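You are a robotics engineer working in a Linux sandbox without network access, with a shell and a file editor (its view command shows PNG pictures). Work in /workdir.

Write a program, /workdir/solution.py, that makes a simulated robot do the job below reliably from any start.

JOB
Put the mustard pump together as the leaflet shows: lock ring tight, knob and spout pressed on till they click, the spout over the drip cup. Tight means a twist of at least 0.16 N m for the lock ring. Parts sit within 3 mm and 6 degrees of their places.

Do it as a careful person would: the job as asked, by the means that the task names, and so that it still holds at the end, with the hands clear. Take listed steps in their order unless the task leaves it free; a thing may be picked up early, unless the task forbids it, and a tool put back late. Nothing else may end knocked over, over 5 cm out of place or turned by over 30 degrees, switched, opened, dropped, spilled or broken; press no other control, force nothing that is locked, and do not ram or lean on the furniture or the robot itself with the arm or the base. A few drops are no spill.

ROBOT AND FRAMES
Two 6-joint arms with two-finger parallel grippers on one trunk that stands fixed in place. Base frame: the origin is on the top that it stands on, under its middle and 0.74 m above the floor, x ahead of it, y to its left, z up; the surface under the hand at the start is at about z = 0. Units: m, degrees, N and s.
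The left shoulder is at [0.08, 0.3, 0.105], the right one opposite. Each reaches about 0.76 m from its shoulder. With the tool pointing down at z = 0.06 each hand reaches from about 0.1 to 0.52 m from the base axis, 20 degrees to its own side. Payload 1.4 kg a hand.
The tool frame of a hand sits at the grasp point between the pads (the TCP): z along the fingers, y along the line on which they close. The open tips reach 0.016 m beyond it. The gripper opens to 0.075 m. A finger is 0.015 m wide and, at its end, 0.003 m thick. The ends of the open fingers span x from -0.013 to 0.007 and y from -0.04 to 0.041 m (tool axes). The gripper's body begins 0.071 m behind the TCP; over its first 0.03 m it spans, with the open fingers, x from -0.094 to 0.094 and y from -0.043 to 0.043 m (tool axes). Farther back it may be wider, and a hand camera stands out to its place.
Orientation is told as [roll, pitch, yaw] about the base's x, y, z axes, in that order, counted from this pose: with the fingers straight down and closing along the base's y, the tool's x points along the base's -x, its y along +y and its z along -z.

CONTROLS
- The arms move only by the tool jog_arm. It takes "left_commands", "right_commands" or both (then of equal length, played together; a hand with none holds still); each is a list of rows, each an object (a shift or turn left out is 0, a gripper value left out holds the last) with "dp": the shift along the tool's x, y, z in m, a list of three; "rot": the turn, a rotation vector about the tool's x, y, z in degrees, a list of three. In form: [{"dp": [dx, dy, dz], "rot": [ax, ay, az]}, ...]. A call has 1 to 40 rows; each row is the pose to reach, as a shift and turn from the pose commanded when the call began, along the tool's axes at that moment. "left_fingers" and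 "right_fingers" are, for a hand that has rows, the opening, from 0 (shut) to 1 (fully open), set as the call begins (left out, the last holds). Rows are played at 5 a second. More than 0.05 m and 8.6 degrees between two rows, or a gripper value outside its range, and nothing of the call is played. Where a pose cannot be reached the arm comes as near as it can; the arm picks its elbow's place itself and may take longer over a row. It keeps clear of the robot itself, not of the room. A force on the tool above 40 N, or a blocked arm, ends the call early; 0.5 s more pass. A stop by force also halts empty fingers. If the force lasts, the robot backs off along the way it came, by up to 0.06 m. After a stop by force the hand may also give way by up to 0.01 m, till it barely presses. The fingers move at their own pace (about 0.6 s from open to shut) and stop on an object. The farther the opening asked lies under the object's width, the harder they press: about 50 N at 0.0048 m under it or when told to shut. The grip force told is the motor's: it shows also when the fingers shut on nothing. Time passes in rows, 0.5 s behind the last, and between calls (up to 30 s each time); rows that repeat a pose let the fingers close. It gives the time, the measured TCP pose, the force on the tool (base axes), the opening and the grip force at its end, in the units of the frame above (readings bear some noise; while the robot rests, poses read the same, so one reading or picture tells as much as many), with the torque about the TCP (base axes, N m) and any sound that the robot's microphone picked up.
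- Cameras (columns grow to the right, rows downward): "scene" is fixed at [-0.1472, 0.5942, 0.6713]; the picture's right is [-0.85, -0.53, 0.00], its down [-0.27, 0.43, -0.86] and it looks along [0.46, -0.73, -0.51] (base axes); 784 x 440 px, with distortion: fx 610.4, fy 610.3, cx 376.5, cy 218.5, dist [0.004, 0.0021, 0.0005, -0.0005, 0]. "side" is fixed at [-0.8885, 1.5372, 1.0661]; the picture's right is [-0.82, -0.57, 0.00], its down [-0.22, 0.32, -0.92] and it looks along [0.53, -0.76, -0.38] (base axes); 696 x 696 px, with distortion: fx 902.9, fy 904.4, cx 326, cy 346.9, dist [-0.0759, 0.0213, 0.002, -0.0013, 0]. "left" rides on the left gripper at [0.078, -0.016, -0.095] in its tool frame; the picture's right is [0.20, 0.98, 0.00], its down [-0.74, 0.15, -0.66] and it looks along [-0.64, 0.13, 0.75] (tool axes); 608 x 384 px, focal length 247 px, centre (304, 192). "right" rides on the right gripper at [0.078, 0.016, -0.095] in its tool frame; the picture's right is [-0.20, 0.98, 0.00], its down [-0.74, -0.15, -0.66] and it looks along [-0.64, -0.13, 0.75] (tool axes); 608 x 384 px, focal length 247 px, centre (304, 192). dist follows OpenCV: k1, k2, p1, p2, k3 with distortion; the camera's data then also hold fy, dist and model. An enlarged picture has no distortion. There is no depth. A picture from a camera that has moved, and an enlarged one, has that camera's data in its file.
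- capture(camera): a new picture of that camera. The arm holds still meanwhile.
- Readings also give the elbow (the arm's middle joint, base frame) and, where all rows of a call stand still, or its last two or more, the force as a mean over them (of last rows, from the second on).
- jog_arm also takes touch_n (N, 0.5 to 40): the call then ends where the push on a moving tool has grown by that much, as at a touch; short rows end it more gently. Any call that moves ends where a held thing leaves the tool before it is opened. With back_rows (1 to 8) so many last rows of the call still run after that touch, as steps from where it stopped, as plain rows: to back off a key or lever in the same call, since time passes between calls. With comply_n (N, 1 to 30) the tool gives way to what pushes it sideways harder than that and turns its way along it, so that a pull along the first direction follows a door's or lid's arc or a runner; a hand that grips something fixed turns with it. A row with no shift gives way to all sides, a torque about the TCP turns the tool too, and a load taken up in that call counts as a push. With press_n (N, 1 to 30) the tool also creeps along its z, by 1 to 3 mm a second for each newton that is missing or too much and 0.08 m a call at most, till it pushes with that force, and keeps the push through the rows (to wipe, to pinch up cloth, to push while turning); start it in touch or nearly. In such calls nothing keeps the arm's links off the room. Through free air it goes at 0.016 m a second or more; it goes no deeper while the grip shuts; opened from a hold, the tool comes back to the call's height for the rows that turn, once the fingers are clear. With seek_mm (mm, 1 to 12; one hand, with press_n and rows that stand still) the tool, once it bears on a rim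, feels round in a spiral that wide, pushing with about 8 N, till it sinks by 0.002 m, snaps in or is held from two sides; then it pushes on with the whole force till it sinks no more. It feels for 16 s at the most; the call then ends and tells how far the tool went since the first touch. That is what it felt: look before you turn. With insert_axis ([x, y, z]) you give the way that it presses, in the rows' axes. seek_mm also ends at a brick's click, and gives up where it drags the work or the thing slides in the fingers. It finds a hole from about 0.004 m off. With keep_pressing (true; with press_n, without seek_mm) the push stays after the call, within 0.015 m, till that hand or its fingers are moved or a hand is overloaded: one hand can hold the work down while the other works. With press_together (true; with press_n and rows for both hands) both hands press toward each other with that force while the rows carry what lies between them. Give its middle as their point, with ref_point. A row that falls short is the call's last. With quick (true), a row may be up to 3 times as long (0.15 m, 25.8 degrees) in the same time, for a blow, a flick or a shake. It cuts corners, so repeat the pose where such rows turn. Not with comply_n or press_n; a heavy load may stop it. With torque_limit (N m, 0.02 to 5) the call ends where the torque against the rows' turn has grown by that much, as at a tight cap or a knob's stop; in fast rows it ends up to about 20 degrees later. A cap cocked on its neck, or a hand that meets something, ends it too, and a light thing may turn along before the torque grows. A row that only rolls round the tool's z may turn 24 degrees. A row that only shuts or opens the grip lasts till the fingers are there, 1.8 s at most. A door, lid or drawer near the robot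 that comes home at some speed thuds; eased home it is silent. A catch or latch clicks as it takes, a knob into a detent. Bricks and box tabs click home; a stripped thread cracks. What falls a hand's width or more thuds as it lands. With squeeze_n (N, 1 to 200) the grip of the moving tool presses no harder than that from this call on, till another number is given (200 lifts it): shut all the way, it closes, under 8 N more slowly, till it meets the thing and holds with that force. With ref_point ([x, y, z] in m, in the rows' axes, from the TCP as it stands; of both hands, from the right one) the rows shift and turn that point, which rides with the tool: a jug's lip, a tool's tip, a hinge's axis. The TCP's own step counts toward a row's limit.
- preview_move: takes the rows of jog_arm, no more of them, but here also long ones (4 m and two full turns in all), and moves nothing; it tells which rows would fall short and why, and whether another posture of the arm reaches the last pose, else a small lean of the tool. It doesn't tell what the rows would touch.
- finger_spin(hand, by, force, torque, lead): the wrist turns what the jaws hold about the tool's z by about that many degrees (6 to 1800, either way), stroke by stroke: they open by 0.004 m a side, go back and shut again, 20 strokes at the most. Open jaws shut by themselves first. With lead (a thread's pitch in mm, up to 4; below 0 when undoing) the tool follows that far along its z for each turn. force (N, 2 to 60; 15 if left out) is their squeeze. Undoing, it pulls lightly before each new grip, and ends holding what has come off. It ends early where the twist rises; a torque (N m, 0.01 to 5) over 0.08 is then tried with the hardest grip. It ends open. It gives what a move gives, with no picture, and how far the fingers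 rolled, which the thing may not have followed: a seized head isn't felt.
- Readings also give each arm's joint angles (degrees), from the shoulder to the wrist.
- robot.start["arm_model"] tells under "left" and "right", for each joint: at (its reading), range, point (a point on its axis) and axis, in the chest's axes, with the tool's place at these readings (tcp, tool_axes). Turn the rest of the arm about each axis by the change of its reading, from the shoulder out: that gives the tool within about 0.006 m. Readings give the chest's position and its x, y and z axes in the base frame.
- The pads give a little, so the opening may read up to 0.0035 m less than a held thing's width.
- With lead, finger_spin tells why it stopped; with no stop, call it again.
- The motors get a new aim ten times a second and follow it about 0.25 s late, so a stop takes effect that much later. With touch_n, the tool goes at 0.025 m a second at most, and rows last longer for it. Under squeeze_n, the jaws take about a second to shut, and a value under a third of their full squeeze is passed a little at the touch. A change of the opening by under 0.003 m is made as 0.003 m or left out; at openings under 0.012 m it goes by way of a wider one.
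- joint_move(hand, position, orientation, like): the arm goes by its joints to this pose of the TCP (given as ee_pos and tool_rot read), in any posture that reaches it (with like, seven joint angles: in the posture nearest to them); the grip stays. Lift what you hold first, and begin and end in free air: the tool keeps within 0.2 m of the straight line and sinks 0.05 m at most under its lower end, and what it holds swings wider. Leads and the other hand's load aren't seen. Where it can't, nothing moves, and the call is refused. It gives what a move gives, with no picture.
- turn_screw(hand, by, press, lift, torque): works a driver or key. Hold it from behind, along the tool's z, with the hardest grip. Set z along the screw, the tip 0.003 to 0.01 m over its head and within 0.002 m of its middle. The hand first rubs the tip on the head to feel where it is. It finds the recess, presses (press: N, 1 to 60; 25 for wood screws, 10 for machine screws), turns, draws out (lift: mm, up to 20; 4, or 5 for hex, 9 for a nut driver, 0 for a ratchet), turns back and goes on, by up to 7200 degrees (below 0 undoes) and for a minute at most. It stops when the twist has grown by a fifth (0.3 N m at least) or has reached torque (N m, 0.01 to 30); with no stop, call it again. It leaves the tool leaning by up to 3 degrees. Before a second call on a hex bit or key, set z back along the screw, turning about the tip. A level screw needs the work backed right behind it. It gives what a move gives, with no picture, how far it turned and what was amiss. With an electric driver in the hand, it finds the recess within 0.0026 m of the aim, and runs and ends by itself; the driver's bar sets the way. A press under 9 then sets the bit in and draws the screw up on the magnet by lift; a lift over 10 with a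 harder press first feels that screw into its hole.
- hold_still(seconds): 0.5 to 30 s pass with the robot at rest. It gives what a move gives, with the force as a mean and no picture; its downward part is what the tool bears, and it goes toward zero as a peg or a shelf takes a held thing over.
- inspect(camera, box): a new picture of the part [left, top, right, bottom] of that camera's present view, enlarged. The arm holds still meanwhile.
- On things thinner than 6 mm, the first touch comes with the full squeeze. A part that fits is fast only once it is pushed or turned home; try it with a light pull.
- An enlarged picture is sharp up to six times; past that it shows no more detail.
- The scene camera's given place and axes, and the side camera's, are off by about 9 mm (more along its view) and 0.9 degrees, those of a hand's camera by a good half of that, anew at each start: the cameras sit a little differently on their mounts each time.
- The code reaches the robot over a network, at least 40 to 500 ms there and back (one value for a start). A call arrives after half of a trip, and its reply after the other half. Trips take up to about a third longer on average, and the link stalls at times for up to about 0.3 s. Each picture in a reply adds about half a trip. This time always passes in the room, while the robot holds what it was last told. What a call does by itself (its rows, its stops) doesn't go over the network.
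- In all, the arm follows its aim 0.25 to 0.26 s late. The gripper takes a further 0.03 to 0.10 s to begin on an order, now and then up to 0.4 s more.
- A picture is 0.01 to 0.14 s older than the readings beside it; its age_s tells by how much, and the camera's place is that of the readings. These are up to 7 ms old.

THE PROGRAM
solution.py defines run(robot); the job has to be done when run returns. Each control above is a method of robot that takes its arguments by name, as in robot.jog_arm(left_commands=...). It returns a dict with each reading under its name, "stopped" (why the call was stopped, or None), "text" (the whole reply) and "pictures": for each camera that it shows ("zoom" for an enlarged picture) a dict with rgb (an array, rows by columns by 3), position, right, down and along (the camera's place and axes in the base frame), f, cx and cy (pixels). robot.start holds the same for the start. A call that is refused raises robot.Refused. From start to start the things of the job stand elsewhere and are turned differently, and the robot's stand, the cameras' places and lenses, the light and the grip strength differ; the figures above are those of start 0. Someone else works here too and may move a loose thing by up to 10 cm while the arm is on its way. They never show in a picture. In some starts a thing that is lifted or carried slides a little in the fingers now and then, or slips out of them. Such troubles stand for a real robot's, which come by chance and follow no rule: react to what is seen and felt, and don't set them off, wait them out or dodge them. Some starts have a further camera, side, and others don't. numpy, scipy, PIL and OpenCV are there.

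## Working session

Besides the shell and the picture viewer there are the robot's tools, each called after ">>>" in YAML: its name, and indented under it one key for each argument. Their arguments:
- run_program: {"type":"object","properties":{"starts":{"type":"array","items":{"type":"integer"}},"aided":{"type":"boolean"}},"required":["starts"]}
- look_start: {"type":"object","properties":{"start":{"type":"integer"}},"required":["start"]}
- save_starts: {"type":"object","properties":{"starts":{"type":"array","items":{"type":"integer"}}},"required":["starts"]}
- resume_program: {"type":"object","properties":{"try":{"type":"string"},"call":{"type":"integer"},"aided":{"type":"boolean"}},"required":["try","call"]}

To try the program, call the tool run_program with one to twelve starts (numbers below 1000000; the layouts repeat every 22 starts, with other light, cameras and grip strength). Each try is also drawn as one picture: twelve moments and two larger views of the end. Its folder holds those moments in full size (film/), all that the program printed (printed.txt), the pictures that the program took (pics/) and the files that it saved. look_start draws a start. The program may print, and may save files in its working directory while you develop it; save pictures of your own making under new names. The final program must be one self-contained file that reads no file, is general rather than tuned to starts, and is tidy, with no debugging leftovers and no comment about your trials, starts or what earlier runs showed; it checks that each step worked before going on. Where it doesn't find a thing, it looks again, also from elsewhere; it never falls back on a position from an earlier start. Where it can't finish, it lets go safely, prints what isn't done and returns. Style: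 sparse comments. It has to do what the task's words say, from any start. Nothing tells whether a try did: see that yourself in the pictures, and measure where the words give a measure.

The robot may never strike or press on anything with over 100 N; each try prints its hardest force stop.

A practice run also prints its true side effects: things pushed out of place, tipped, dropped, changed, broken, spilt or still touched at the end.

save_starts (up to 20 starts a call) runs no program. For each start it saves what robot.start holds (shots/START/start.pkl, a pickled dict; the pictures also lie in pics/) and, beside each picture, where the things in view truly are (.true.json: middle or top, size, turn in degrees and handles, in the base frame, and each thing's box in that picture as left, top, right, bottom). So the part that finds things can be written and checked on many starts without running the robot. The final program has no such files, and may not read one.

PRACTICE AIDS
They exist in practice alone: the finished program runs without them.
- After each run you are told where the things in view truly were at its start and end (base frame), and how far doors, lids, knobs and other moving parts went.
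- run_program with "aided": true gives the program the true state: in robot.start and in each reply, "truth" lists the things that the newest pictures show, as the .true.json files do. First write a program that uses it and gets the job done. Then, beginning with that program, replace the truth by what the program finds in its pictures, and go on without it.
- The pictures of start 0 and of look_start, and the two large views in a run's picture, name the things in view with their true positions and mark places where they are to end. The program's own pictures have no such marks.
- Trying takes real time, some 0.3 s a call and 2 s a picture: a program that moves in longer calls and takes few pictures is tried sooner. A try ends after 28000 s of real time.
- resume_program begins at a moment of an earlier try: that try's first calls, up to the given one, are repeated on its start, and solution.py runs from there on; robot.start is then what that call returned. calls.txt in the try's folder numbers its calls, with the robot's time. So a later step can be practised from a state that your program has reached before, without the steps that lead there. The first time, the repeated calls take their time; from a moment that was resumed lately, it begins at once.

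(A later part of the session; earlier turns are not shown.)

```bash
cd /workdir; cat src/f_belief.py src/g_motion.py
```

```text
# ---------------------------------------------------------------- what is known

JOINT_OFFSETS = np.array([0.7, 0.9, 1.2, 2.2, 2.2, 2.2]) * DEG
JOINT_PLAY = np.array([0.12, 0.2, 0.2, 0.35, 0.35, 0.5]) * DEG


class Belief:
    """A joint Gaussian estimate of frames that hang on one another: hands, cameras and things."""

    def __init__(self):
        self.frames, self.slots, self.q = {}, {}, {}
        self.x, self.P = np.zeros(0), np.zeros((0, 0))

    def __contains__(self, name):
        return name in self.frames

    def renew(self, key, cov, keep=0.0):
        if key not in self.slots:
            self.slots[key] = slice(len(self.x), len(self.x) + 6)
            self.x, self.P = np.pad(self.x, (0, 6)), np.pad(self.P, (0, 6))
        i = self.slots[key]
        self.x[i] *= keep
        self.P[i] *= keep
        self.P[:, i] *= keep
        self.P[i, i] += cov

    def put(self, name, parent, T, cov):
        """Hangs a frame, whose pose in the room is T, on a parent."""
        self.frames[name] = parent, inv(self.pose(parent)) @ T
        self.renew(name, cov)

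    def set_joints(self, hand, q):
        if hand not in self.q:
            self.renew(hand, np.diag(JOINT_OFFSETS ** 2))
        change = np.abs(q - self.q.get(hand, np.inf)).max()
        if change > 0.3 * DEG:
            keep = 0.85 * np.exp(-change / (25 * DEG))
            self.renew((hand, "play"), np.diag(JOINT_PLAY ** 2) * (1 - keep ** 2), keep)
        self.q[hand] = q

    def joint_error(self, hand, x=None):
        x = self.x if x is None else x
        return x[..., self.slots[hand]] + x[..., self.slots[hand, "play"]]

    def pose(self, name, x=None):
        x = self.x if x is None else x
        if name is None:
            return np.eye(4)
        if name in SIDE:
            return forward(name, self.q[name] + self.joint_error(name, x))
        parent, base = self.frames[name]
        return self.pose(parent, x) @ base @ twist(x[..., self.slots[name]])

    def relation(self, a, b):
        """The pose of b in a's frame, and how it changes with the state."""
        X = self.x + np.eye(len(self.x) + 1, len(self.x), -1) * 1e-6
        T = inv(self.pose(a, X)) @ self.pose(b, X)
        return T[0], untwist(inv(T[0]) @ T[1:]).T / 1e-6

    def doubt(self, a, b):
        A = self.relation(a, b)[1]
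        return A @ self.P @ A.T + 1e-12 * np.eye(6)

    def absorb(self, camera, name, T, info):
        """Takes in that a thing was fitted at T in a camera's frame."""
        x0 = self.x.copy()
        for _ in range(3):
            now, A = self.relation(camera, name)
            PA = self.P @ A.T
            S = A @ PA + 1e-12 * np.eye(6)
            self.x = x0 + PA @ np.linalg.solve(S, untwist(inv(now) @ T) + A @ (self.x - x0))
        self.P -= PA @ np.linalg.solve(np.eye(6) + info @ S, info) @ PA.T
        self.P = (self.P + self.P.T) / 2


# ---------------------------------------------------------------- moving

STIFFNESS = np.array([80, 80, 80, 40, 10, 10])
FRICTION = np.array([0.25, 0.65, 0.85, 0.95, 0.5, 0.55]) * DEG
OPENING = 0.075
RAISED, REST = np.array([[0, -25, 85, 60, 90, 0], [-40, 15, 65, 60, 90, 0]]) * DEG


def read_tool(reply, hand):
    R = Rotation.from_euler("xyz", reply[hand + "_tool_rot"], degrees=True).as_matrix()
    return pose(R, np.array(reply[hand + "_ee_pos"])) @ DOWN


class Arm:
    def __init__(self, room, hand):
        self.room, self.hand, self.camera = room, hand, hand + " camera"
        self.aim, self.held, self.hold, self.gap = self.q, None, None, OPENING
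        self.bend, self.lead, self.friction = np.zeros(6), np.zeros(6), FRICTION

    @property
    def q(self):
        return self.room.belief.q[self.hand]

    @property
    def other(self):
        return next(arm for arm in self.room.arms if arm is not self)

    def tool(self, q=None):
        return forward(self.hand, (self.q if q is None else q) + self.room.belief.joint_error(self.hand))

    def carried(self, name):
        """The pose in the tool's frame of something that rides on it."""
        return inv(self.tool()) @ self.room.belief.pose(name)

    def solve(self, T):
        """Joint angles for tool poses, and how far they keep from the arm's limits."""
        q, left = inverse(self.hand, T)
        q = q - self.room.belief.joint_error(self.hand)
        return q, np.minimum(np.minimum(q - LIMITS[0], LIMITS[1] - q).min(-1), (left - 0.004) * 8)

    def load(self):
        return np.zeros((0, 4)) if self.held is None else moved(self.carried(self.held), self.held.balls)

    def cloud(self, q=None):
        q = self.q if q is None else q
        hand = moved(self.tool(q), hand_balls(self.hand, self.gap, False))
        return Cloud(np.vstack([hand, arm_balls(self.hand, q)])), np.eye(4)

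    def solids(self, T=None, gap=None):
        """The hand's exact shape at a tool pose; where none is given, as it is now and with the arm."""
        arm = [] if T is not None else [(Cloud(arm_balls(self.hand, self.q)), np.eye(4))]
        T, gap = self.tool() if T is None else T, self.gap if gap is None else gap
        body = Cloud(hand_balls(self.hand, gap)[-len(BODY_BALLS):])
        return [(FINGERS[side], T @ shift([0, side * gap / 2, 0])) for side in (1, -1)] + [(body, T)] + arm

    def room_left(self, qs, things, gap=None, fine=False, load=np.zeros((0, 4))):
        """The least gap between the arm and the things, or the arm itself, at each set of joint angles."""
        gap, T = self.gap if gap is None else gap, self.tool(qs)
        arm = arm_balls(self.hand, qs + self.room.belief.joint_error(self.hand))
        rough = moved(T, np.vstack([hand_balls(self.hand, gap, False), load]))
        own = (length(rough[:, ::2, None, :3] - arm[:, None, :6, :3]) - rough[:, ::2, None, 3]).min((1, 2)) - 0.035
        hand = moved(T, np.vstack([hand_balls(self.hand, gap), load])) if fine else rough
        return np.minimum(np.minimum(clearance(things, hand), clearance(things, arm)), own)

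    def give(self, q, push):
        """How far the soft joints yield to the load's weight and to a push down through it."""
        if self.held is None:
            return np.zeros(6)
        point = apply(self.carried(self.held), self.held.shape.centre[None] * [[1, 1, 1], [0, 0, 1]])
        forces = self.held.weight, -push
        return sum(jacobian(self.hand, q, p)[2] * f for p, f in zip(point, forces)) / STIFFNESS

    def play(self, aims, push=0, **options):
        """Plays rows of joint angles, ending with a push in N. Gives the last reply."""
        if "fingers" in options:
            options[self.hand + "_fingers"] = float(np.clip(options.pop("fingers") / OPENING, 0, 1))
        bend, at = self.give(aims[-1], push), self.aim + self.bend
        share = ramp(np.arange(1, len(aims) + 1), 0, max(len(aims) - 3, 1))[:, None]
        way = np.vstack([at, aims + self.bend + share * (bend - self.bend)])
        pieces = (self.strides(way) * 0.73).astype(int) + 1
        rows = np.vstack([np.linspace(a, b, n + 1)[1:] for a, b, n in zip(way, way[1:], pieces)])
        for chunk in np.array_split(rows, (len(rows) + 39) // 40):
            steps, at = untwist(inv(forward(self.hand, at)) @ forward(self.hand, chunk)), chunk[-1]
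            options[self.hand + "_commands"] = [{"dp": s[:3].tolist(), "rot": (s[3:] / DEG).tolist()} for s in steps]
            reply = self.room.read(self.room.robot.jog_arm(**options))
            if reply["stopped"]:
                self.aim, self.bend = self.q, np.zeros(6)
                raise Stopped("the %s arm was stopped: %s" % (self.hand, reply["stopped"]))
        self.aim, self.bend = aims[-1], bend
        return reply

    def follow(self, qs, dwell=2, **options):
        """Plays a way with each joint led by its friction, and comes to rest at its end."""
        qs, at, self.lead, leads = np.vstack([qs, [qs[-1]] * dwell]), self.q, np.zeros(6), []
        for q in np.vstack([qs[1:], qs[-1]]):
            moving = np.abs(q - at) > 0.1 * DEG
            self.lead, at = np.where(moving, np.sign(q - at), self.lead), np.where(moving, q, at)
            leads.append(self.lead * self.friction)
        return self.play(np.vstack([qs + leads, qs[-1]]), **options)

    def strides(self, qs):
        """The steps between joint angles, in rows at full pace."""
        T = forward(self.hand, qs)
        step = untwist(inv(T[:-1]) @ T[1:])
        return np.max([length(step[:, :3]) / 0.035, length(step[:, 3:]) / (6 * DEG),
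                       np.abs(np.diff(qs, axis=0)).max(1) / (8 * DEG)], axis=0)

    def rows(self, corners, pace=1.0, things=()):
        """Rows through the corners that start and end gently and go slowly close to the things."""
        way = [self.aim] + list(corners)
        fine = np.vstack([way[0]] + [np.linspace(a, b, 41)[1:] for a, b in zip(way, way[1:])])
        care = np.interp(self.room_left(fine[1:], things, load=self.load()), [0.005, 0.03], [3.5, 1])
        s = np.r_[0, np.cumsum(self.strides(fine) * care + 1e-9)] / pace
        n = int(s[-1]) + 3
        speed = np.minimum(np.minimum(np.arange(1, n + 1), np.arange(n, 0, -1)), 2.5)
        at = np.cumsum(speed) / speed.sum() * s[-1]
        return np.stack([np.interp(at, s, joint) for joint in fine.T], -1)

    def route(self, goal, things, gap):
        """Corners of a free way through the joints' space."""
        load, rng = self.load(), self.room.rng
        ends = np.array([self.q, goal])
        tight = np.minimum(self.room_left(ends, things, gap, load=load) - 0.002, 0.025)

        def free(a, b):
            qs = np.linspace(a, b, int(np.abs(a - b).max() / (2 * DEG)) + 3)
            away = length(self.tool(qs)[:, None, :3, 3] - self.tool(ends)[:, :3, 3])
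            need = (tight + 0.2 * (away - 0.04).clip(0) * (away / 0.15).clip(0, 1)).min(1).clip(None, 0.025)
            return (self.room_left(qs, things, gap, load=load) >= need).all()

        if tight[1] < -0.015:
            return None
        if free(*ends):
            return [goal]
        for count in (40, 120, 300):
            nodes = ends[0] + rng.choice([0, 0, 0.3, 0.5, 0.7, 1, 1], (count, 1)) * (ends[1] - ends[0])
            nodes[:, 1:4] += rng.uniform(0, 1, (count, 1)) ** 1.5 * (RAISED - nodes)[:, 1:4]
            nodes += rng.normal(size=nodes.shape) * rng.uniform(0, count / 8 * DEG, (count, 1))
            off, T = rng.uniform(0, 0.13, (3, count // 2)), self.tool(ends)[np.arange(count // 2) % 2]
            off[1:] *= rng.random(off[1:].shape) < 0.5
            aside = shift(0.3 * off[2, :, None] * rng.normal(size=(count // 2, 3)))
            nodes = np.vstack([nodes, self.solve(aside @ raised(drawn_back(T, off[1]), off[0]))[0]])
            nodes = nodes.clip(LIMITS[0] + 3 * DEG, LIMITS[1] - 3 * DEG)
            nodes = np.vstack([ends, nodes[self.room_left(nodes, things, gap, load=load) > tight.min()]])
            W = cdist(nodes * [1, 1, 1, 0.7, 0.5, 0.4], nodes * [1, 1, 1, 0.7, 0.5, 0.4]) + 0.2
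            W[0, 1] = W[1, 0] = 0
            checked = set()
            for _ in range(4 * count):
                before, way = shortest_path(W, "D", return_predecessors=True, indices=1)[1], [0]
                if before[0] < 0:
                    break
                while way[-1] != 1:
                    way.append(before[way[-1]])
                for a, b in sorted(zip(way, way[1:]), key=min):
                    if (a, b) not in checked and not free(nodes[a], nodes[b]):
                        W[a, b] = W[b, a] = 0
                        break
                    checked.add((a, b))
                else:
                    return list(nodes[way[1:]])
        return None

    def travel(self, goal, fingers=None):
        """Goes to joint angles round whatever is in the way. An empty hand may open or close meanwhile."""
        gap = self.gap if fingers is None else max(self.gap, fingers)
        if np.abs(goal - self.q).max() < 0.5 * DEG and abs(self.gap - (fingers or self.gap)) < 3 * MM:
            return
        things = lambda: self.room.things(self.held) + [self.other.cloud()]
        apart = self.room_left(goal[None], [self.other.cloud()], gap, load=self.load())[0] > 0.015
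        corners = self.route(goal, things(), gap) if apart else None
        if corners is None and self.other.held is None and not self.other.parked():
            self.other.park()
            corners = self.route(goal, things(), gap)
        if corners is None:
            raise NoWay("no free way for the %s arm" % self.hand)
        self.follow(self.rows(corners, 0.8 if self.held else 1.0, things()), 4, **({} if fingers is None else {"fingers": fingers}))
        if length((self.tool() - self.tool(goal))[:3, 3]) > 0.03:
            raise Failed("the %s arm fell short" % self.hand)
        self.learn(0.6)

    def learn(self, share):
        """Puts the last move's miss down partly to a lasting offset and partly to friction."""
        miss = self.q - self.aim
        self.aim = self.aim + share * miss
        self.friction = np.clip(0.95 * self.friction + 0.05 * FRICTION - 0.3 * self.lead * miss.clip(-FRICTION, FRICTION),
                                0.7 * FRICTION, 1.7 * FRICTION)

    def parked(self):
        return np.abs(self.q - REST).max() < 6 * DEG

    def park(self):
        if not self.parked():
            self.travel(REST)

    def line(self, T, step=0.01):
        """Joint angles along a straight way of the tool from its aim to T."""
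        start = self.tool(self.aim)
        d = untwist(inv(start) @ T)
        n = int(max(length(d[:3]), length(d[3:]) * 0.15) / step) + 1
        return self.solve(start @ twist(np.linspace(0, 1, n + 1)[1:, None] * d))[0].clip(*LIMITS)

    def glide(self, T, step=0.01, **options):
        return self.follow(self.line(T, step), **options)

    def settle(self, T, within=1.0 * MM, tries=3, step=0.008, point=np.zeros(3)):
        """Brings the tool to rest at T. Gives how far a point of it is off."""
        for _ in range(tries):
            self.glide(T, step)
            self.learn(0.4)
            off = length((self.tool() - T)[:3] @ np.r_[point, 1])
            if off < within:
                break
        return off

    def grip(self, gap, squeeze=200):
        self.play([self.aim] * 5, fingers=gap, squeeze_n=squeeze)
```

```bash
cd /workdir; cat src/h_room.py src/i_find.py
```

```text
# ---------------------------------------------------------------- the room

def grid(xs, ys, z):
    return np.array([(x, y, z) for x in xs for y in ys], float)


WORKTOP = grid(np.linspace(-0.27, 0.18, 12), np.linspace(-0.42, 0.42, 22), 0.03)
LANDMARKS = np.vstack([grid((-0.15, 0.15), np.linspace(-0.3, 0.3, 7), 0.02), grid((-0.07, 0, 0.07), (-0.06, 0, 0.06), 0.15),
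                       grid((-0.15, -0.07, 0.08), (-0.07, 0.07), 0.03)])


def correlation(marks, values):
    """Of each row of marks with the values."""
    share = marks.mean(1)
    return marks @ (values - values.mean()) / len(values) / np.sqrt(share * (1 - share) * values.var() + 1e-5)


def doubt_of(part, T, mm, deg, axes=np.eye(4), pivot=None):
    """A covariance for a part at T, less the turns that leave a round part as it is."""
    cov, A = spread(mm, deg, inv(axes) @ T, part.shape.centre if pivot is None else pivot), np.eye(6)
    for k in () if part in (LID, SPRING, SPOUT) else (3, 4, 5) if part is BALL else (5,):
        A[:, k] = np.r_[np.cross(np.eye(3)[k - 3], part.shape.centre), 0, 0, 0]
    return A @ cov @ A.T + 1e-10 * np.eye(6)


class Room:
    """The robot, what it knows of its surroundings, and its ways of looking."""

    def __init__(self, robot):
        self.robot, self.belief, self.rng = robot, Belief(), np.random.default_rng(1)
        self.arms, self.mounts, self.lenses, self.greys, self.clutter = [], {}, {}, {}, []
        self.heard, self.wary = "", True
        self.read(robot.start)
        self.arms = [Arm(self, hand) for hand in SIDE]
        for arm in self.arms:
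            pic = self.lenses[arm.camera] = Picture(robot.start["pictures"][arm.hand])
            self.mounts[arm.camera] = inv(read_tool(robot.start, arm.hand)) @ pic.T
            self.belief.put(arm.camera, arm.hand, pic.T, spread((3.5, 3.5, 5.5), 0.35))
        pic = self.lenses["scene"] = Picture(robot.start["pictures"]["scene"])
        self.belief.put("scene", None, pic.T, spread((6, 6, 12), 0.6))
        self.belief.put("board", None, shift([0.35, -0.05, 0]), spread((50, 150, 0.3), (0.03, 0.03, 1.5)))
        self.belief.put("well", "board", shift([0.35, -0.05, 0.012]), spread((2, 2, 0.1), (0.03, 0.03, 1)))

    def read(self, reply):
        for hand in SIDE:
            self.belief.set_joints(hand, inverse(hand, read_tool(reply, hand))[0])
        for arm in self.arms:
            arm.gap = reply[arm.hand + "_finger_gap"]
        self.heard += str(reply.get("heard", ""))
        return reply

    def pose(self, name):
        return self.belief.pose(name)

    def shape(self, name):
        return {"board": BOARD, "well": WELL}.get(name) or name.shape

    def hang(self, part, parent, T, mm, deg, axes=np.eye(4)):
        """Sets where a part is and on what, with the doubt along the given axes."""
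        self.belief.put(part, parent, T, doubt_of(part, T, mm, deg, axes))

    def loosen(self, part, mm, deg, axes=np.eye(4)):
        self.belief.renew(part, doubt_of(part, self.pose(part), mm, deg, axes), 1.0)

    def loosen_well(self, mm=2.0, deg=1.5):
        self.belief.renew("well", spread((mm, mm, 0), (0, 0, deg)), 1.0)

    def solids(self, *without):
        """The board, the well and the parts whose places are known."""
        return [(self.shape(name), self.pose(name)) for name in ["board", "well"] + PARTS
                if name in self.belief and name not in without]

    def things(self, *without):
        """Everything that an arm has to keep clear of."""
        behind = [(shape, self.pose("board")) for shape in (LEAFLET, WALL)]
        return FIXTURES + behind + self.solids(*without) + self.clutter + [(UNSEARCHED, np.eye(4))] * self.wary

    def screens(self, *without):
        return self.solids(*without) + FIXTURES[1:]

    def picture(self, camera, points=None):
        """A new picture, enlarged round the points if there are any."""
        name, lens = camera.split()[0], self.lenses[camera]
        if points is None:
            data = self.robot.capture(camera=name)["pictures"][name]
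        else:
            lens.T = self.pose(camera)
            u = lens.project(points)[0].clip(0, lens.size)
            half = np.minimum(np.maximum(np.ptp(u, axis=0) / lens.size, 1 / 6).max(), 1) * lens.size / 2
            middle = ((u.min(0) + u.max(0)) / 2).clip(half, lens.size - half)
            box = np.r_[middle - half, middle + half].round().astype(int).tolist()
            data = self.robot.inspect(camera=name, box=box)["pictures"]["zoom"]
        pic = Picture(data)
        pic.camera = camera
        for arm in self.arms:
            if arm.camera == camera:
                self.belief.set_joints(name, inverse(name, pic.told @ inv(self.mounts[camera]))[0])
                pic.blockers = self.blockers(arm, arm.gap)
        pic.T, pic.grey = self.pose(camera), self.greys.get(camera, pic.grey)
        pic.blockers += [(s, inv(pic.T) @ T) for arm in self.arms if arm.camera != camera for s, T in arm.solids()]
        return pic

    def blockers(self, arm, gap):
        B = inv(arm.carried(arm.camera))
        return [(FINGERS[side], B @ shift([0, side * gap / 2, 0])) for side in (1, -1)] + [(PALM, B)]

    def observe(self, pic, name, least=0.45, searches=1, without=(), hint=None):
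        """Fits a thing in a picture and, if it is really seen there, takes that in. Gives the fit.

        hint is a rough pose of the thing before the camera, from which to search."""
        pic.T = self.pose(pic.camera)
        cov, start = self.belief.doubt(pic.camera, name), None
        if hint is not None:
            start = pic.T @ hint, np.linalg.inv(np.linalg.inv(cov) + np.linalg.inv(spread(10, 2, pivot=inv(hint)[:3, 3] / 2)))
        fit = fit_pose(self.shape(name), self.pose(name), [pic], cov, self.screens(name, *without), start, searches,
                       (0.3 + 0.5 * (name == "board")) * MM)
        fit.good = fit.score > least and fit.count > 20
        if fit.good:
            self.belief.absorb(pic.camera, name, inv(pic.T) @ fit.T, 0.25 * fit.info)
            pic.T = self.pose(pic.camera)
        return fit

    def sight_fingers(self, arm):
        """Finds how the camera sits on the hand, from the open fingers."""
        pic = self.picture(arm.camera, apply(arm.tool(), np.array([[0, 0.06, -0.03], [0, -0.06, -0.03], [0, 0, 0.04]])))
        pic.blockers = []
        fit = fit_pose(OPEN_FINGERS, arm.tool(), [pic], self.belief.doubt(arm.camera, arm.hand))
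        if fit.score > 0.6:
            self.belief.absorb(arm.camera, arm.hand, inv(pic.T) @ fit.T, fit.info)
        return fit.score > 0.6

    def spot_board(self, pic):
        """The board's rough pose before a camera: where it and the jar cover the picture's blue and yellow."""
        u = self.rng.uniform(0, 1, (2500, 2)) * pic.size
        u = u[pic.sees(pic.ground(u, 0.05))]
        F, rays = pic.colour(pic.rgb_at(u, 1)), pic.rays(u).astype(np.float32)
        blue, yellow = ramp(F[:, 2] - F[:, 1], 0, 0.55), likeness(F, "yellow")
        T0, root = inv(pic.T) @ self.pose("board"), np.linalg.cholesky(self.belief.doubt(pic.camera, "board"))
        best, tried, scores = np.zeros(6), np.zeros((0, 6)), np.zeros(0)
        scatter = 1.3 * np.eye(6)
        for count in (900, 400, 300, 300, 200, 200):
            z = best + self.rng.normal(size=(count, 6)) @ scatter.T
            B = inv(T0 @ twist(z @ root.T)).astype(np.float32)
            eye, d = B[:, :3, 3:], B[:, :3, :3] @ rays.T + 1e-9
            lo, hi = ((np.float32(corner)[:, None] * MM - eye) / d for corner in ((-65, -55, 24), (65, 55, 142)))
            jar = np.minimum(lo, hi).max(1) < np.maximum(lo, hi).min(1)
            X = np.abs(eye[:, :2] + d[:, :2] * (0.012 - eye[:, 2:]) / np.minimum(d[:, 2:], -1e-3))
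            board = (X[:, 0] < 0.15) & (X[:, 1] < 0.3) & ~jar
            score = correlation(board, blue) + 0.5 * correlation(jar, yellow) - 0.003 * (z * z).sum(1)
            tried, scores = np.vstack([tried, z]), np.r_[scores, score]
            top = tried[np.argsort(-scores)[:20]]
            best, scatter = top[:5].mean(0), 1.2 * np.linalg.cholesky(np.cov(top.T) + 1e-6 * np.eye(6))
        return T0 @ twist(root @ best)

    def balance(self, pic, board):
        """Sets a picture's grey from the board's colour."""
        X = apply(board, grid(np.linspace(-0.14, 0.14, 15), np.linspace(-0.29, 0.29, 30), 0.012))
        X = X[pic.sees(X, [(WELL, board @ shift([0, 0, 0.012]))])]
        if len(X) > 40:
            pic.grey = pic.grey + np.median(pic.colour(pic.rgb_at(pic.project(X)[0])), axis=0) - BOARD_COLOUR

    def register(self, pic):
        """Sets a picture right by the well and the board. Tells whether either was seen."""
        pic.T = self.pose(pic.camera)
        unsure = np.trace(self.belief.doubt("board", pic.camera)[3:, 3:]) > (1.2 * DEG) ** 2 or not self.greys
        board = self.spot_board(pic) if unsure else inv(pic.T) @ self.pose("board")
        self.balance(pic, pic.T @ board)
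        seen = False
        for name in ("well", "board", "well"):
            hint = board @ inv(self.pose("board")) @ self.pose(name) if unsure and not seen else None
            seen |= self.observe(pic, name, 0.5 if unsure else 0.42, 2, hint=hint).good
        if seen:
            self.balance(pic, self.pose("board"))
            self.greys[pic.camera] = pic.grey
        pic.on_board = inv(self.pose("board")) @ pic.T
        return seen

    def high_views(self, arm, cells, count=250):
        """Random postures well above the table: joint angles, and how well each shows each cell."""
        q = self.rng.uniform(np.array([-70, -40, 45, 35, 45, -112]) * DEG, np.array([80, 45, 125, 84, 135, 112]) * DEG,
                             (40 * count, 6))
        C = arm.tool(q) @ arm.carried(arm.camera)
        Y = apply(inv(C), cells[:: len(cells) // 20 + 1])
        ahead = ((np.abs(Y[..., 0]) < Y[..., 2]) & (np.abs(Y[..., 1] / Y[..., 2] + 0.35) < 0.4)).mean(1)
        low = moved(arm.tool(q), hand_balls(arm.hand, OPENING, False))
        height = (low[..., 2] - low[..., 3]).min(1)
        keep = np.flatnonzero((ahead > 0.3) & (height > 0.19) & (height < 0.32))[:2 * count]
        keep = keep[arm.room_left(q[keep], self.things() + [arm.other.cloud()], OPENING) > 0.035][:count]
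        lens, worth = self.lenses[arm.camera], []
        lens.blockers = self.blockers(arm, OPENING)
        for lens.T in C[keep]:
            ray = lens.T[:3, 3] - cells
            worth.append(lens.sees(cells, self.solids("board")) * (unit(ray)[:, 2] * 0.35 / length(ray).clip(0.3)) ** 2)
        return q[keep], C[keep, :3, 3], np.array(worth)

    def survey(self, arm, cells, count, pics):
        """Takes pictures from above that add the most to what the pictures so far show of the cells."""
        q, eyes, worth = self.high_views(arm, cells)
        if not len(q):
            return
        rays = unit(eyes[:, None] - cells)
        for _ in range(count):
            known = np.zeros(worth.shape)
            for pic in pics:
                alike = ramp((rays * unit(pic.T[:3, 3] - cells)).sum(-1), 0.5, 1)
                known += pic.sees(cells, self.solids("board")) * (0.3 + alike)
            gain = (worth * np.exp(-known)).sum(1)
            k = (gain * (1 - 0.05 * np.abs(q - arm.q).max(1))).argmax()
            worth[np.abs(q - q[k]).max(1) < 20 * DEG] = 0
            try:
                arm.travel(q[k], OPENING)
            except NoWay:
                continue
            pic = self.picture(arm.camera)
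            if self.register(pic):
                pics.append(pic)
            else:
                self.belief.renew(arm.hand, np.diag(JOINT_OFFSETS ** 2) / 4, 1.0)

    def post(self, arm, points, avoid=(), beside=(), without=(), height=(10, 60)):
        """Brings an arm to where its camera sees the points well, and across the views from beside."""
        middle, n, rng = points.mean(0), 5000, self.rng
        rays = (turn(EZ, rng.uniform(-np.pi, np.pi, n)) @ turn(EY, np.pi / 2 + rng.uniform(*height, n) * DEG)
                @ turn(EZ, rng.uniform(-np.pi, np.pi, n)))
        C = shift(middle) @ rays @ shift(-np.outer(rng.uniform(0.2, 0.33, n), EZ)) @ turn(EX, -15 * DEG)
        q, margin = arm.solve(C @ inv(arm.carried(arm.camera)))
        q = np.vstack([arm.q, q[margin > 5 * DEG][:500]])
        q = q[arm.room_left(q, self.things() + [arm.other.cloud(), *avoid], OPENING) > 0.028][:150]
        lens, screens, worth = self.lenses[arm.camera], self.screens(*without) + arm.other.solids() + list(avoid), []
        lens.blockers = self.blockers(arm, OPENING)
        for lens.T in arm.tool(q) @ arm.carried(arm.camera):
            ray = lens.T[:3, 3] - middle
            across = [length(np.cross(unit(ray[:2]).tolist() + [0], unit((eye - middle) * [1, 1, 0]))) for eye in beside]
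            worth.append(lens.sees(points, screens).mean() * (0.5 + 0.5 * min(across, default=1)) - 0.5 * length(ray))
        for k in np.argsort(0.06 * np.abs(q - arm.q).max(1) - worth - 0.06 * (q == arm.q).all(1))[:3]:
            try:
                return arm.travel(q[k], OPENING)
            except NoWay:
                pass

    def around(self, name, T=None, margin=0.012):
        """The corners of a box round a thing."""
        shape = self.shape(name)
        lo, hi = shape.lo - margin, shape.hi + margin
        corners = np.vstack([grid((lo[0], hi[0]), (lo[1], hi[1]), z) for z in (lo[2], hi[2])])
        return apply(self.pose(name) if T is None else T, corners)

    def calibrate(self):
        """Raises the arms, finds the board and takes the first pictures of it."""
        for arm in self.arms:
            up = arm.solve(raised(arm.tool(), 0.07))[0].clip(LIMITS[0], LIMITS[1] - 3 * DEG)
            arm.follow(arm.rows([up, np.r_[up[0], RAISED[1:]], np.r_[REST[0], RAISED[1:]], REST]), fingers=OPENING)
        scene = self.overview()
        pics = [scene] if self.register(scene) else []
        for arm in self.arms:
            self.sight_fingers(arm)
            self.survey(arm, apply(self.pose("board"), LANDMARKS), 1, pics)
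            self.survey(arm, apply(self.pose("board"), WORKTOP), 4, pics)
            self.sight_fingers(arm)
            arm.park()
        return pics

    def overview(self):
        return self.picture("scene", apply(self.pose("scene"), np.array([[-1, -1, 0.1], [1, 1, 0.1]])))


# ---------------------------------------------------------------- finding the parts

CELL = 3 * MM
REGION = np.array([[-0.33, -0.49, 0], [0.23, 0.43, 0.15]])
LOOKS = ["white", "black", "steel", "red", "yellow"]
TILTS_AT_REST = {BALL: (0,), SPRING: (0, 90), LID: (0, 6), KNOB: (0, 15, 65, 180), RING: (0, 18, 90, 180),
                 BARREL: (0, 87, 180), CUP: (0, 15, 90, 180), PLUNGER: (0, 45, 95), SPOUT: (0, -95, 95, -112, 112, -80, 80)}
HOLDERS = {BALL: BALL_STAND + 23 * EZ, SPRING: SPRING_HOLDER + 12 * EZ}


def looks(pic, screens, behind):
    """For each pixel, how much it looks like each stuff and, last, whether it counts."""
    w, h = pic.size
    u = np.stack(np.meshgrid(np.arange(1.5, w, 4), np.arange(1.5, h, 4)), -1)
    X = pic.ground(u.reshape(-1, 2), 0.013)
    shown, pale = (cv2.resize(m.reshape(u.shape[:2]).astype(np.float32), None, fx=4, fy=4)[:h, :w]
                   for m in (pic.sees(X, screens), X[:, 0] > behind))
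    F = pic.colour(cv2.GaussianBlur(pic.levels[0], (0, 0), 0.8))
    L, a, b = np.moveaxis(F, -1, 0)
    table = ramp(-a - b, 0.09, 0.145) * ramp(L, -1.0, -0.7)
    grey, dark = (1 - table) * ramp(b - a, 0.38, 0.26) * ramp(a - b, 0.3, 0.15), ramp(L, -0.55, -0.85)
    usual = pic.colour(cv2.medianBlur(pic.data["rgb"], 31).astype(np.float32))
    odd = np.min([length((F - c) * [1, 2.5, 2.5]) for c in (usual, BOARD_COLOUR, TABLE_COLOUR)], axis=0)
    mirror = ramp(odd, 0.1, 0.25) * ramp(a - b, 0.3, 0.15)
    paper = pale * (1 - dark)
    maps = [grey * ramp(L, -0.9, -0.6) * (1 - paper), np.maximum(grey, ramp(L, -0.95, -1.3) * (a < 0.2)) * dark,
            np.maximum(grey, 0.9 * mirror) * (1 - 0.6 * paper), likeness(F, "red"), likeness(F, "yellow"), 1 + 0 * L]
    weight = cv2.erode(shown, np.ones((3, 3))) * (1 - 0.6 * paper * grey)
    return (np.stack(maps, -1) * weight[..., None]).astype(np.float32)


class Volume:
    """For each small cube of a region, the share of the pictures that show each stuff there."""

    def __init__(self, pics, lo, hi, screens, behind):
        self.lo, self.size = lo, ((hi - lo) / CELL).astype(int)
        nx, ny, nz = self.size
        sums = np.zeros((nz, ny, nx, len(LOOKS) + 1), np.float32)
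        for pic in pics:
            maps = looks(pic, screens, behind)
            P = np.array([[pic.f, 0, pic.c[0]], [0, pic.f, pic.c[1]], [0, 0, 1]]) @ (inv(pic.T) @ pose(CELL * np.eye(3), lo))[:3]
            depth = (P[2, 0] * np.arange(nx) + P[2, 1] * np.arange(ny)[:, None]).astype(np.float32)
            for k in range(nz):
                H = np.c_[P[:, :2], P[:, 2] * k + P[:, 3]]
                layer = cv2.warpPerspective(maps, H, (nx, ny), flags=cv2.INTER_LINEAR | cv2.WARP_INVERSE_MAP)
                sums[k] += layer * (depth > 0.06 - H[2, 2])[..., None]
        self.views = sums[..., -1].T
        self.share = np.ascontiguousarray((sums[..., :-1] / (sums[..., -1:] + 0.25)).T)

    def at(self, X, stuff):
        i = np.rint((X - self.lo) / CELL).astype(np.int32)
        inside = ((i >= 0) & (i < self.size)).all(-1)
        return self.share[stuff, i[..., 0] * inside, i[..., 1] * inside, i[..., 2] * inside] * inside

    def match(self, part, tilt, Ts):
        """How well a part at each pose fills its stuff and leaves free air round it."""
        X, stuff, expected = template(part, tilt)
        share, count = self.at(apply(Ts, X), stuff), len(X) - len(expected)
        return share[:, :count].mean(1) * (1 - ramp(share[:, count:], expected + 0.15, 0.9).mean(1)) ** 1.5

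    def clear(self, shape, T):
        """Takes out what a known thing accounts for."""
        i = np.argwhere(self.share.max(0) > 0.2)
        X = apply(inv(T), self.lo + CELL * i)
        near = ((X > shape.lo - 0.005) & (X < shape.hi + 0.005)).all(1)
        i = i[near][shape.distance(X[near], False) < (2 if shape is BOARD else 5) * MM].T
        self.share[:, i[0], i[1], i[2]] = 0


def rest(part, tilt):
    """A part lying at a tilt, centred over the origin with its lowest point at zero."""
    T = turn(EX, tilt * DEG) @ shift(-part.shape.centre)
    return raised(T, -moved(T, part.balls)[:, 2].min())


@cache
def template(part, tilt, count=80):
    """Points just inside a part and then just outside it, the stuff nearest to each, and the share
    of the views from above in which those outside are seen against the part."""
    shape, T = part.shape, rest(part, tilt)
    X = np.random.default_rng(0).uniform(shape.lo - 0.011, shape.hi + 0.011, (8000, 3))
    X = X[(np.abs(shape.distance(X, False) - 8 * MM) < 3 * MM) & (apply(T, X)[:, 2] > 0)]
    views = (turn(EZ, np.arange(10) * 2.4) @ turn(EY, np.linspace(15, 55, 10) * DEG))[:, :3, 2] @ T[:3, :3]
    expected = np.mean([shape.hides(X - 0.2 * v, 9 * v, MM) for v in views], axis=0)
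    X, expected = X[expected < 0.35][:count], expected[expected < 0.35][:count]
    stuffs, d = zip(*shape.distances(X, False))
    stuff, d = np.array([LOOKS.index(s) for s in stuffs])[np.argmin(d, 0)], np.min(d, 0)
    outward = unit(np.transpose([shape.distance(X + 1e-5 * e, False) - d for e in np.eye(3)]) * 1e5)
    return np.vstack([X - outward * (d[:, None] + 3 * MM), X]), np.r_[stuff, stuff], expected


def apart(part, A, B):
    """How far a part is moved between poses, not counting turns that leave it as it is."""
    X = part.shape.centre + np.diag(part.shape.hi - part.shape.centre) * [not part.round, not part.round, part is not BALL]
    return length(apply(A, np.vstack([X, 2 * part.shape.centre - X])) - apply(B, np.vstack([X, 2 * part.shape.centre - X]))).max(-1)


def doubt_at_rest(part, tilt, T, mm, deg):
    flat = tilt in (0, 65, 87, 90, 95, -95, 180)
    return doubt_of(part, T, (mm, mm, mm * (0.3 if flat else 1)), (0.1 * deg, 0.1 * deg, deg) if flat else deg)


class Finder:
    def __init__(self, room):
        self.room = room

    def guesses(self, volume, part, floors):
        """The tilts and poses at which a part matches the volume best."""
        step, found = 1 + (part is LID), []
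        xy = grid(*(volume.lo[k] + CELL * np.arange(0, volume.size[k], step) for k in (0, 1)), 0)
        for floor in floors:
            k = int((floor - volume.lo[2]) / CELL)
            low = volume.share[template(part, 0)[1].min(), :, :, k + 1:k + 6].max(2)
            near = xy[maximum_filter(low, 7 + 16 * (part in (PLUNGER, SPOUT, KNOB, BARREL)))[::step, ::step].ravel() > 0.5]
            for tilt in TILTS_AT_REST[part]:
                X, stuff, expected = template(part, tilt)
                for yaw in [0] if part.round and tilt % 180 == 0 else np.arange(0, 360, 12):
                    T, places = raised(turn(EZ, yaw * DEG) @ rest(part, tilt), floor), near
                    for k in (slice(0, 4), slice(4, 16)):
                        places = places[volume.at(places[:, None] + apply(T, X[k]), stuff[k]).mean(1) > 0.35]
                    score = volume.match(part, tilt, shift(places) @ T) - 0.04 * (tilt != 0)
                    found += [(score[k], tilt, shift(places[k]) @ T) for k in np.argsort(-score)[:15]]
        kept = []
        for score, tilt, T in sorted(found, key=lambda f: -f[0])[:2500]:
            same = np.array([K for t, K in kept if t == tilt]).reshape(-1, 4, 4)
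            close = length((same - T) @ np.r_[part.shape.centre, 1]) < 0.04
            if len(same) < 8 and close.sum() < 1 + 2 * (part is PLUNGER and tilt > 0) and (apart(part, same, T) > 0.02).all():
                kept.append((tilt, T))
        if part is LID:
            kept += [(tilt, T @ turn(EZ, np.pi)) for tilt, T in kept]
        return kept

    def rate(self, volume, part, tilt, Ts):
        """The match, less what speaks against a pose: floating, sinking in, or an odd tilt."""
        supports = [(TABLE, np.eye(4))] + self.room.solids(part)
        gap = clearance(supports, moved(Ts, part.balls), 0.02)
        odd = 0.05 * (tilt != 0 and part is not SPOUT) + 0.1 * (lean(Ts) > 135 * DEG) * (part is not KNOB)
        return volume.match(part, tilt, Ts) - 0.3 * ramp(np.abs(gap), 2 * MM, 0.015) - odd

    def refine(self, volume, part, tilt, T):
        for size in (1, 1, 0.6, 0.3):
            root = np.linalg.cholesky(doubt_at_rest(part, tilt, T, 2.5 * size, 6 * size))
            Ts = T @ twist(np.vstack([np.zeros(6), self.room.rng.normal(size=(100, 6)) @ root.T]))
            best = Ts[np.argsort(-self.rate(volume, part, tilt, Ts))[:6]]
            T = best[0] @ twist(untwist(inv(best[0]) @ best).mean(0))
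        return self.rate(volume, part, tilt, T[None])[0], tilt, T

    def confirm(self, part, tilt, T, pics):
        """Fits a part's outline in the pictures that show it best."""
        screens, X = self.room.screens(part), apply(T, part.balls[::-3, :3])
        worth = [pic.sees(X, screens).mean() ** 2 * (pic.f / length(pic.T[:3, 3] - X[0])) ** 0.5 for pic in pics]
        best = [pics[k] for k in np.argsort(worth)[::-1][:5] if worth[k] > 0]
        return fit_pose(part.shape, T, best, doubt_at_rest(part, tilt, T, 2.5, 5), screens, slack=1.2 * MM)

    def candidates(self, volume, part, pics):
        """Rated fits of a part, the best first."""
        if part in HOLDERS:
            T = self.room.pose("board") @ shift(HOLDERS[part] * MM)
            fit = max((self.confirm(part, 0, T @ spin, pics) for spin in SPINS[::9]), key=Fit.merit)
            if fit.merit() > 0.4 and volume.at(apply(fit.T, template(part, 0)[0][:80]), template(part, 0)[1][0]).mean() > 0.4:
                return [(1 + fit.merit(), 0, fit)]
        guesses = sorted((self.refine(volume, part, *guess) for guess in self.guesses(volume, part, (0, 0.012))), key=lambda g: -g[0])
        fits = [(tilt, self.confirm(part, tilt, T, pics)) for score, tilt, T in guesses[:12] if score > guesses[0][0] - 0.25]
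        return sorted(((self.rate(volume, part, tilt, fit.T[None])[0] + fit.merit(), tilt, fit) for tilt, fit in fits), key=lambda c: -c[0])
```

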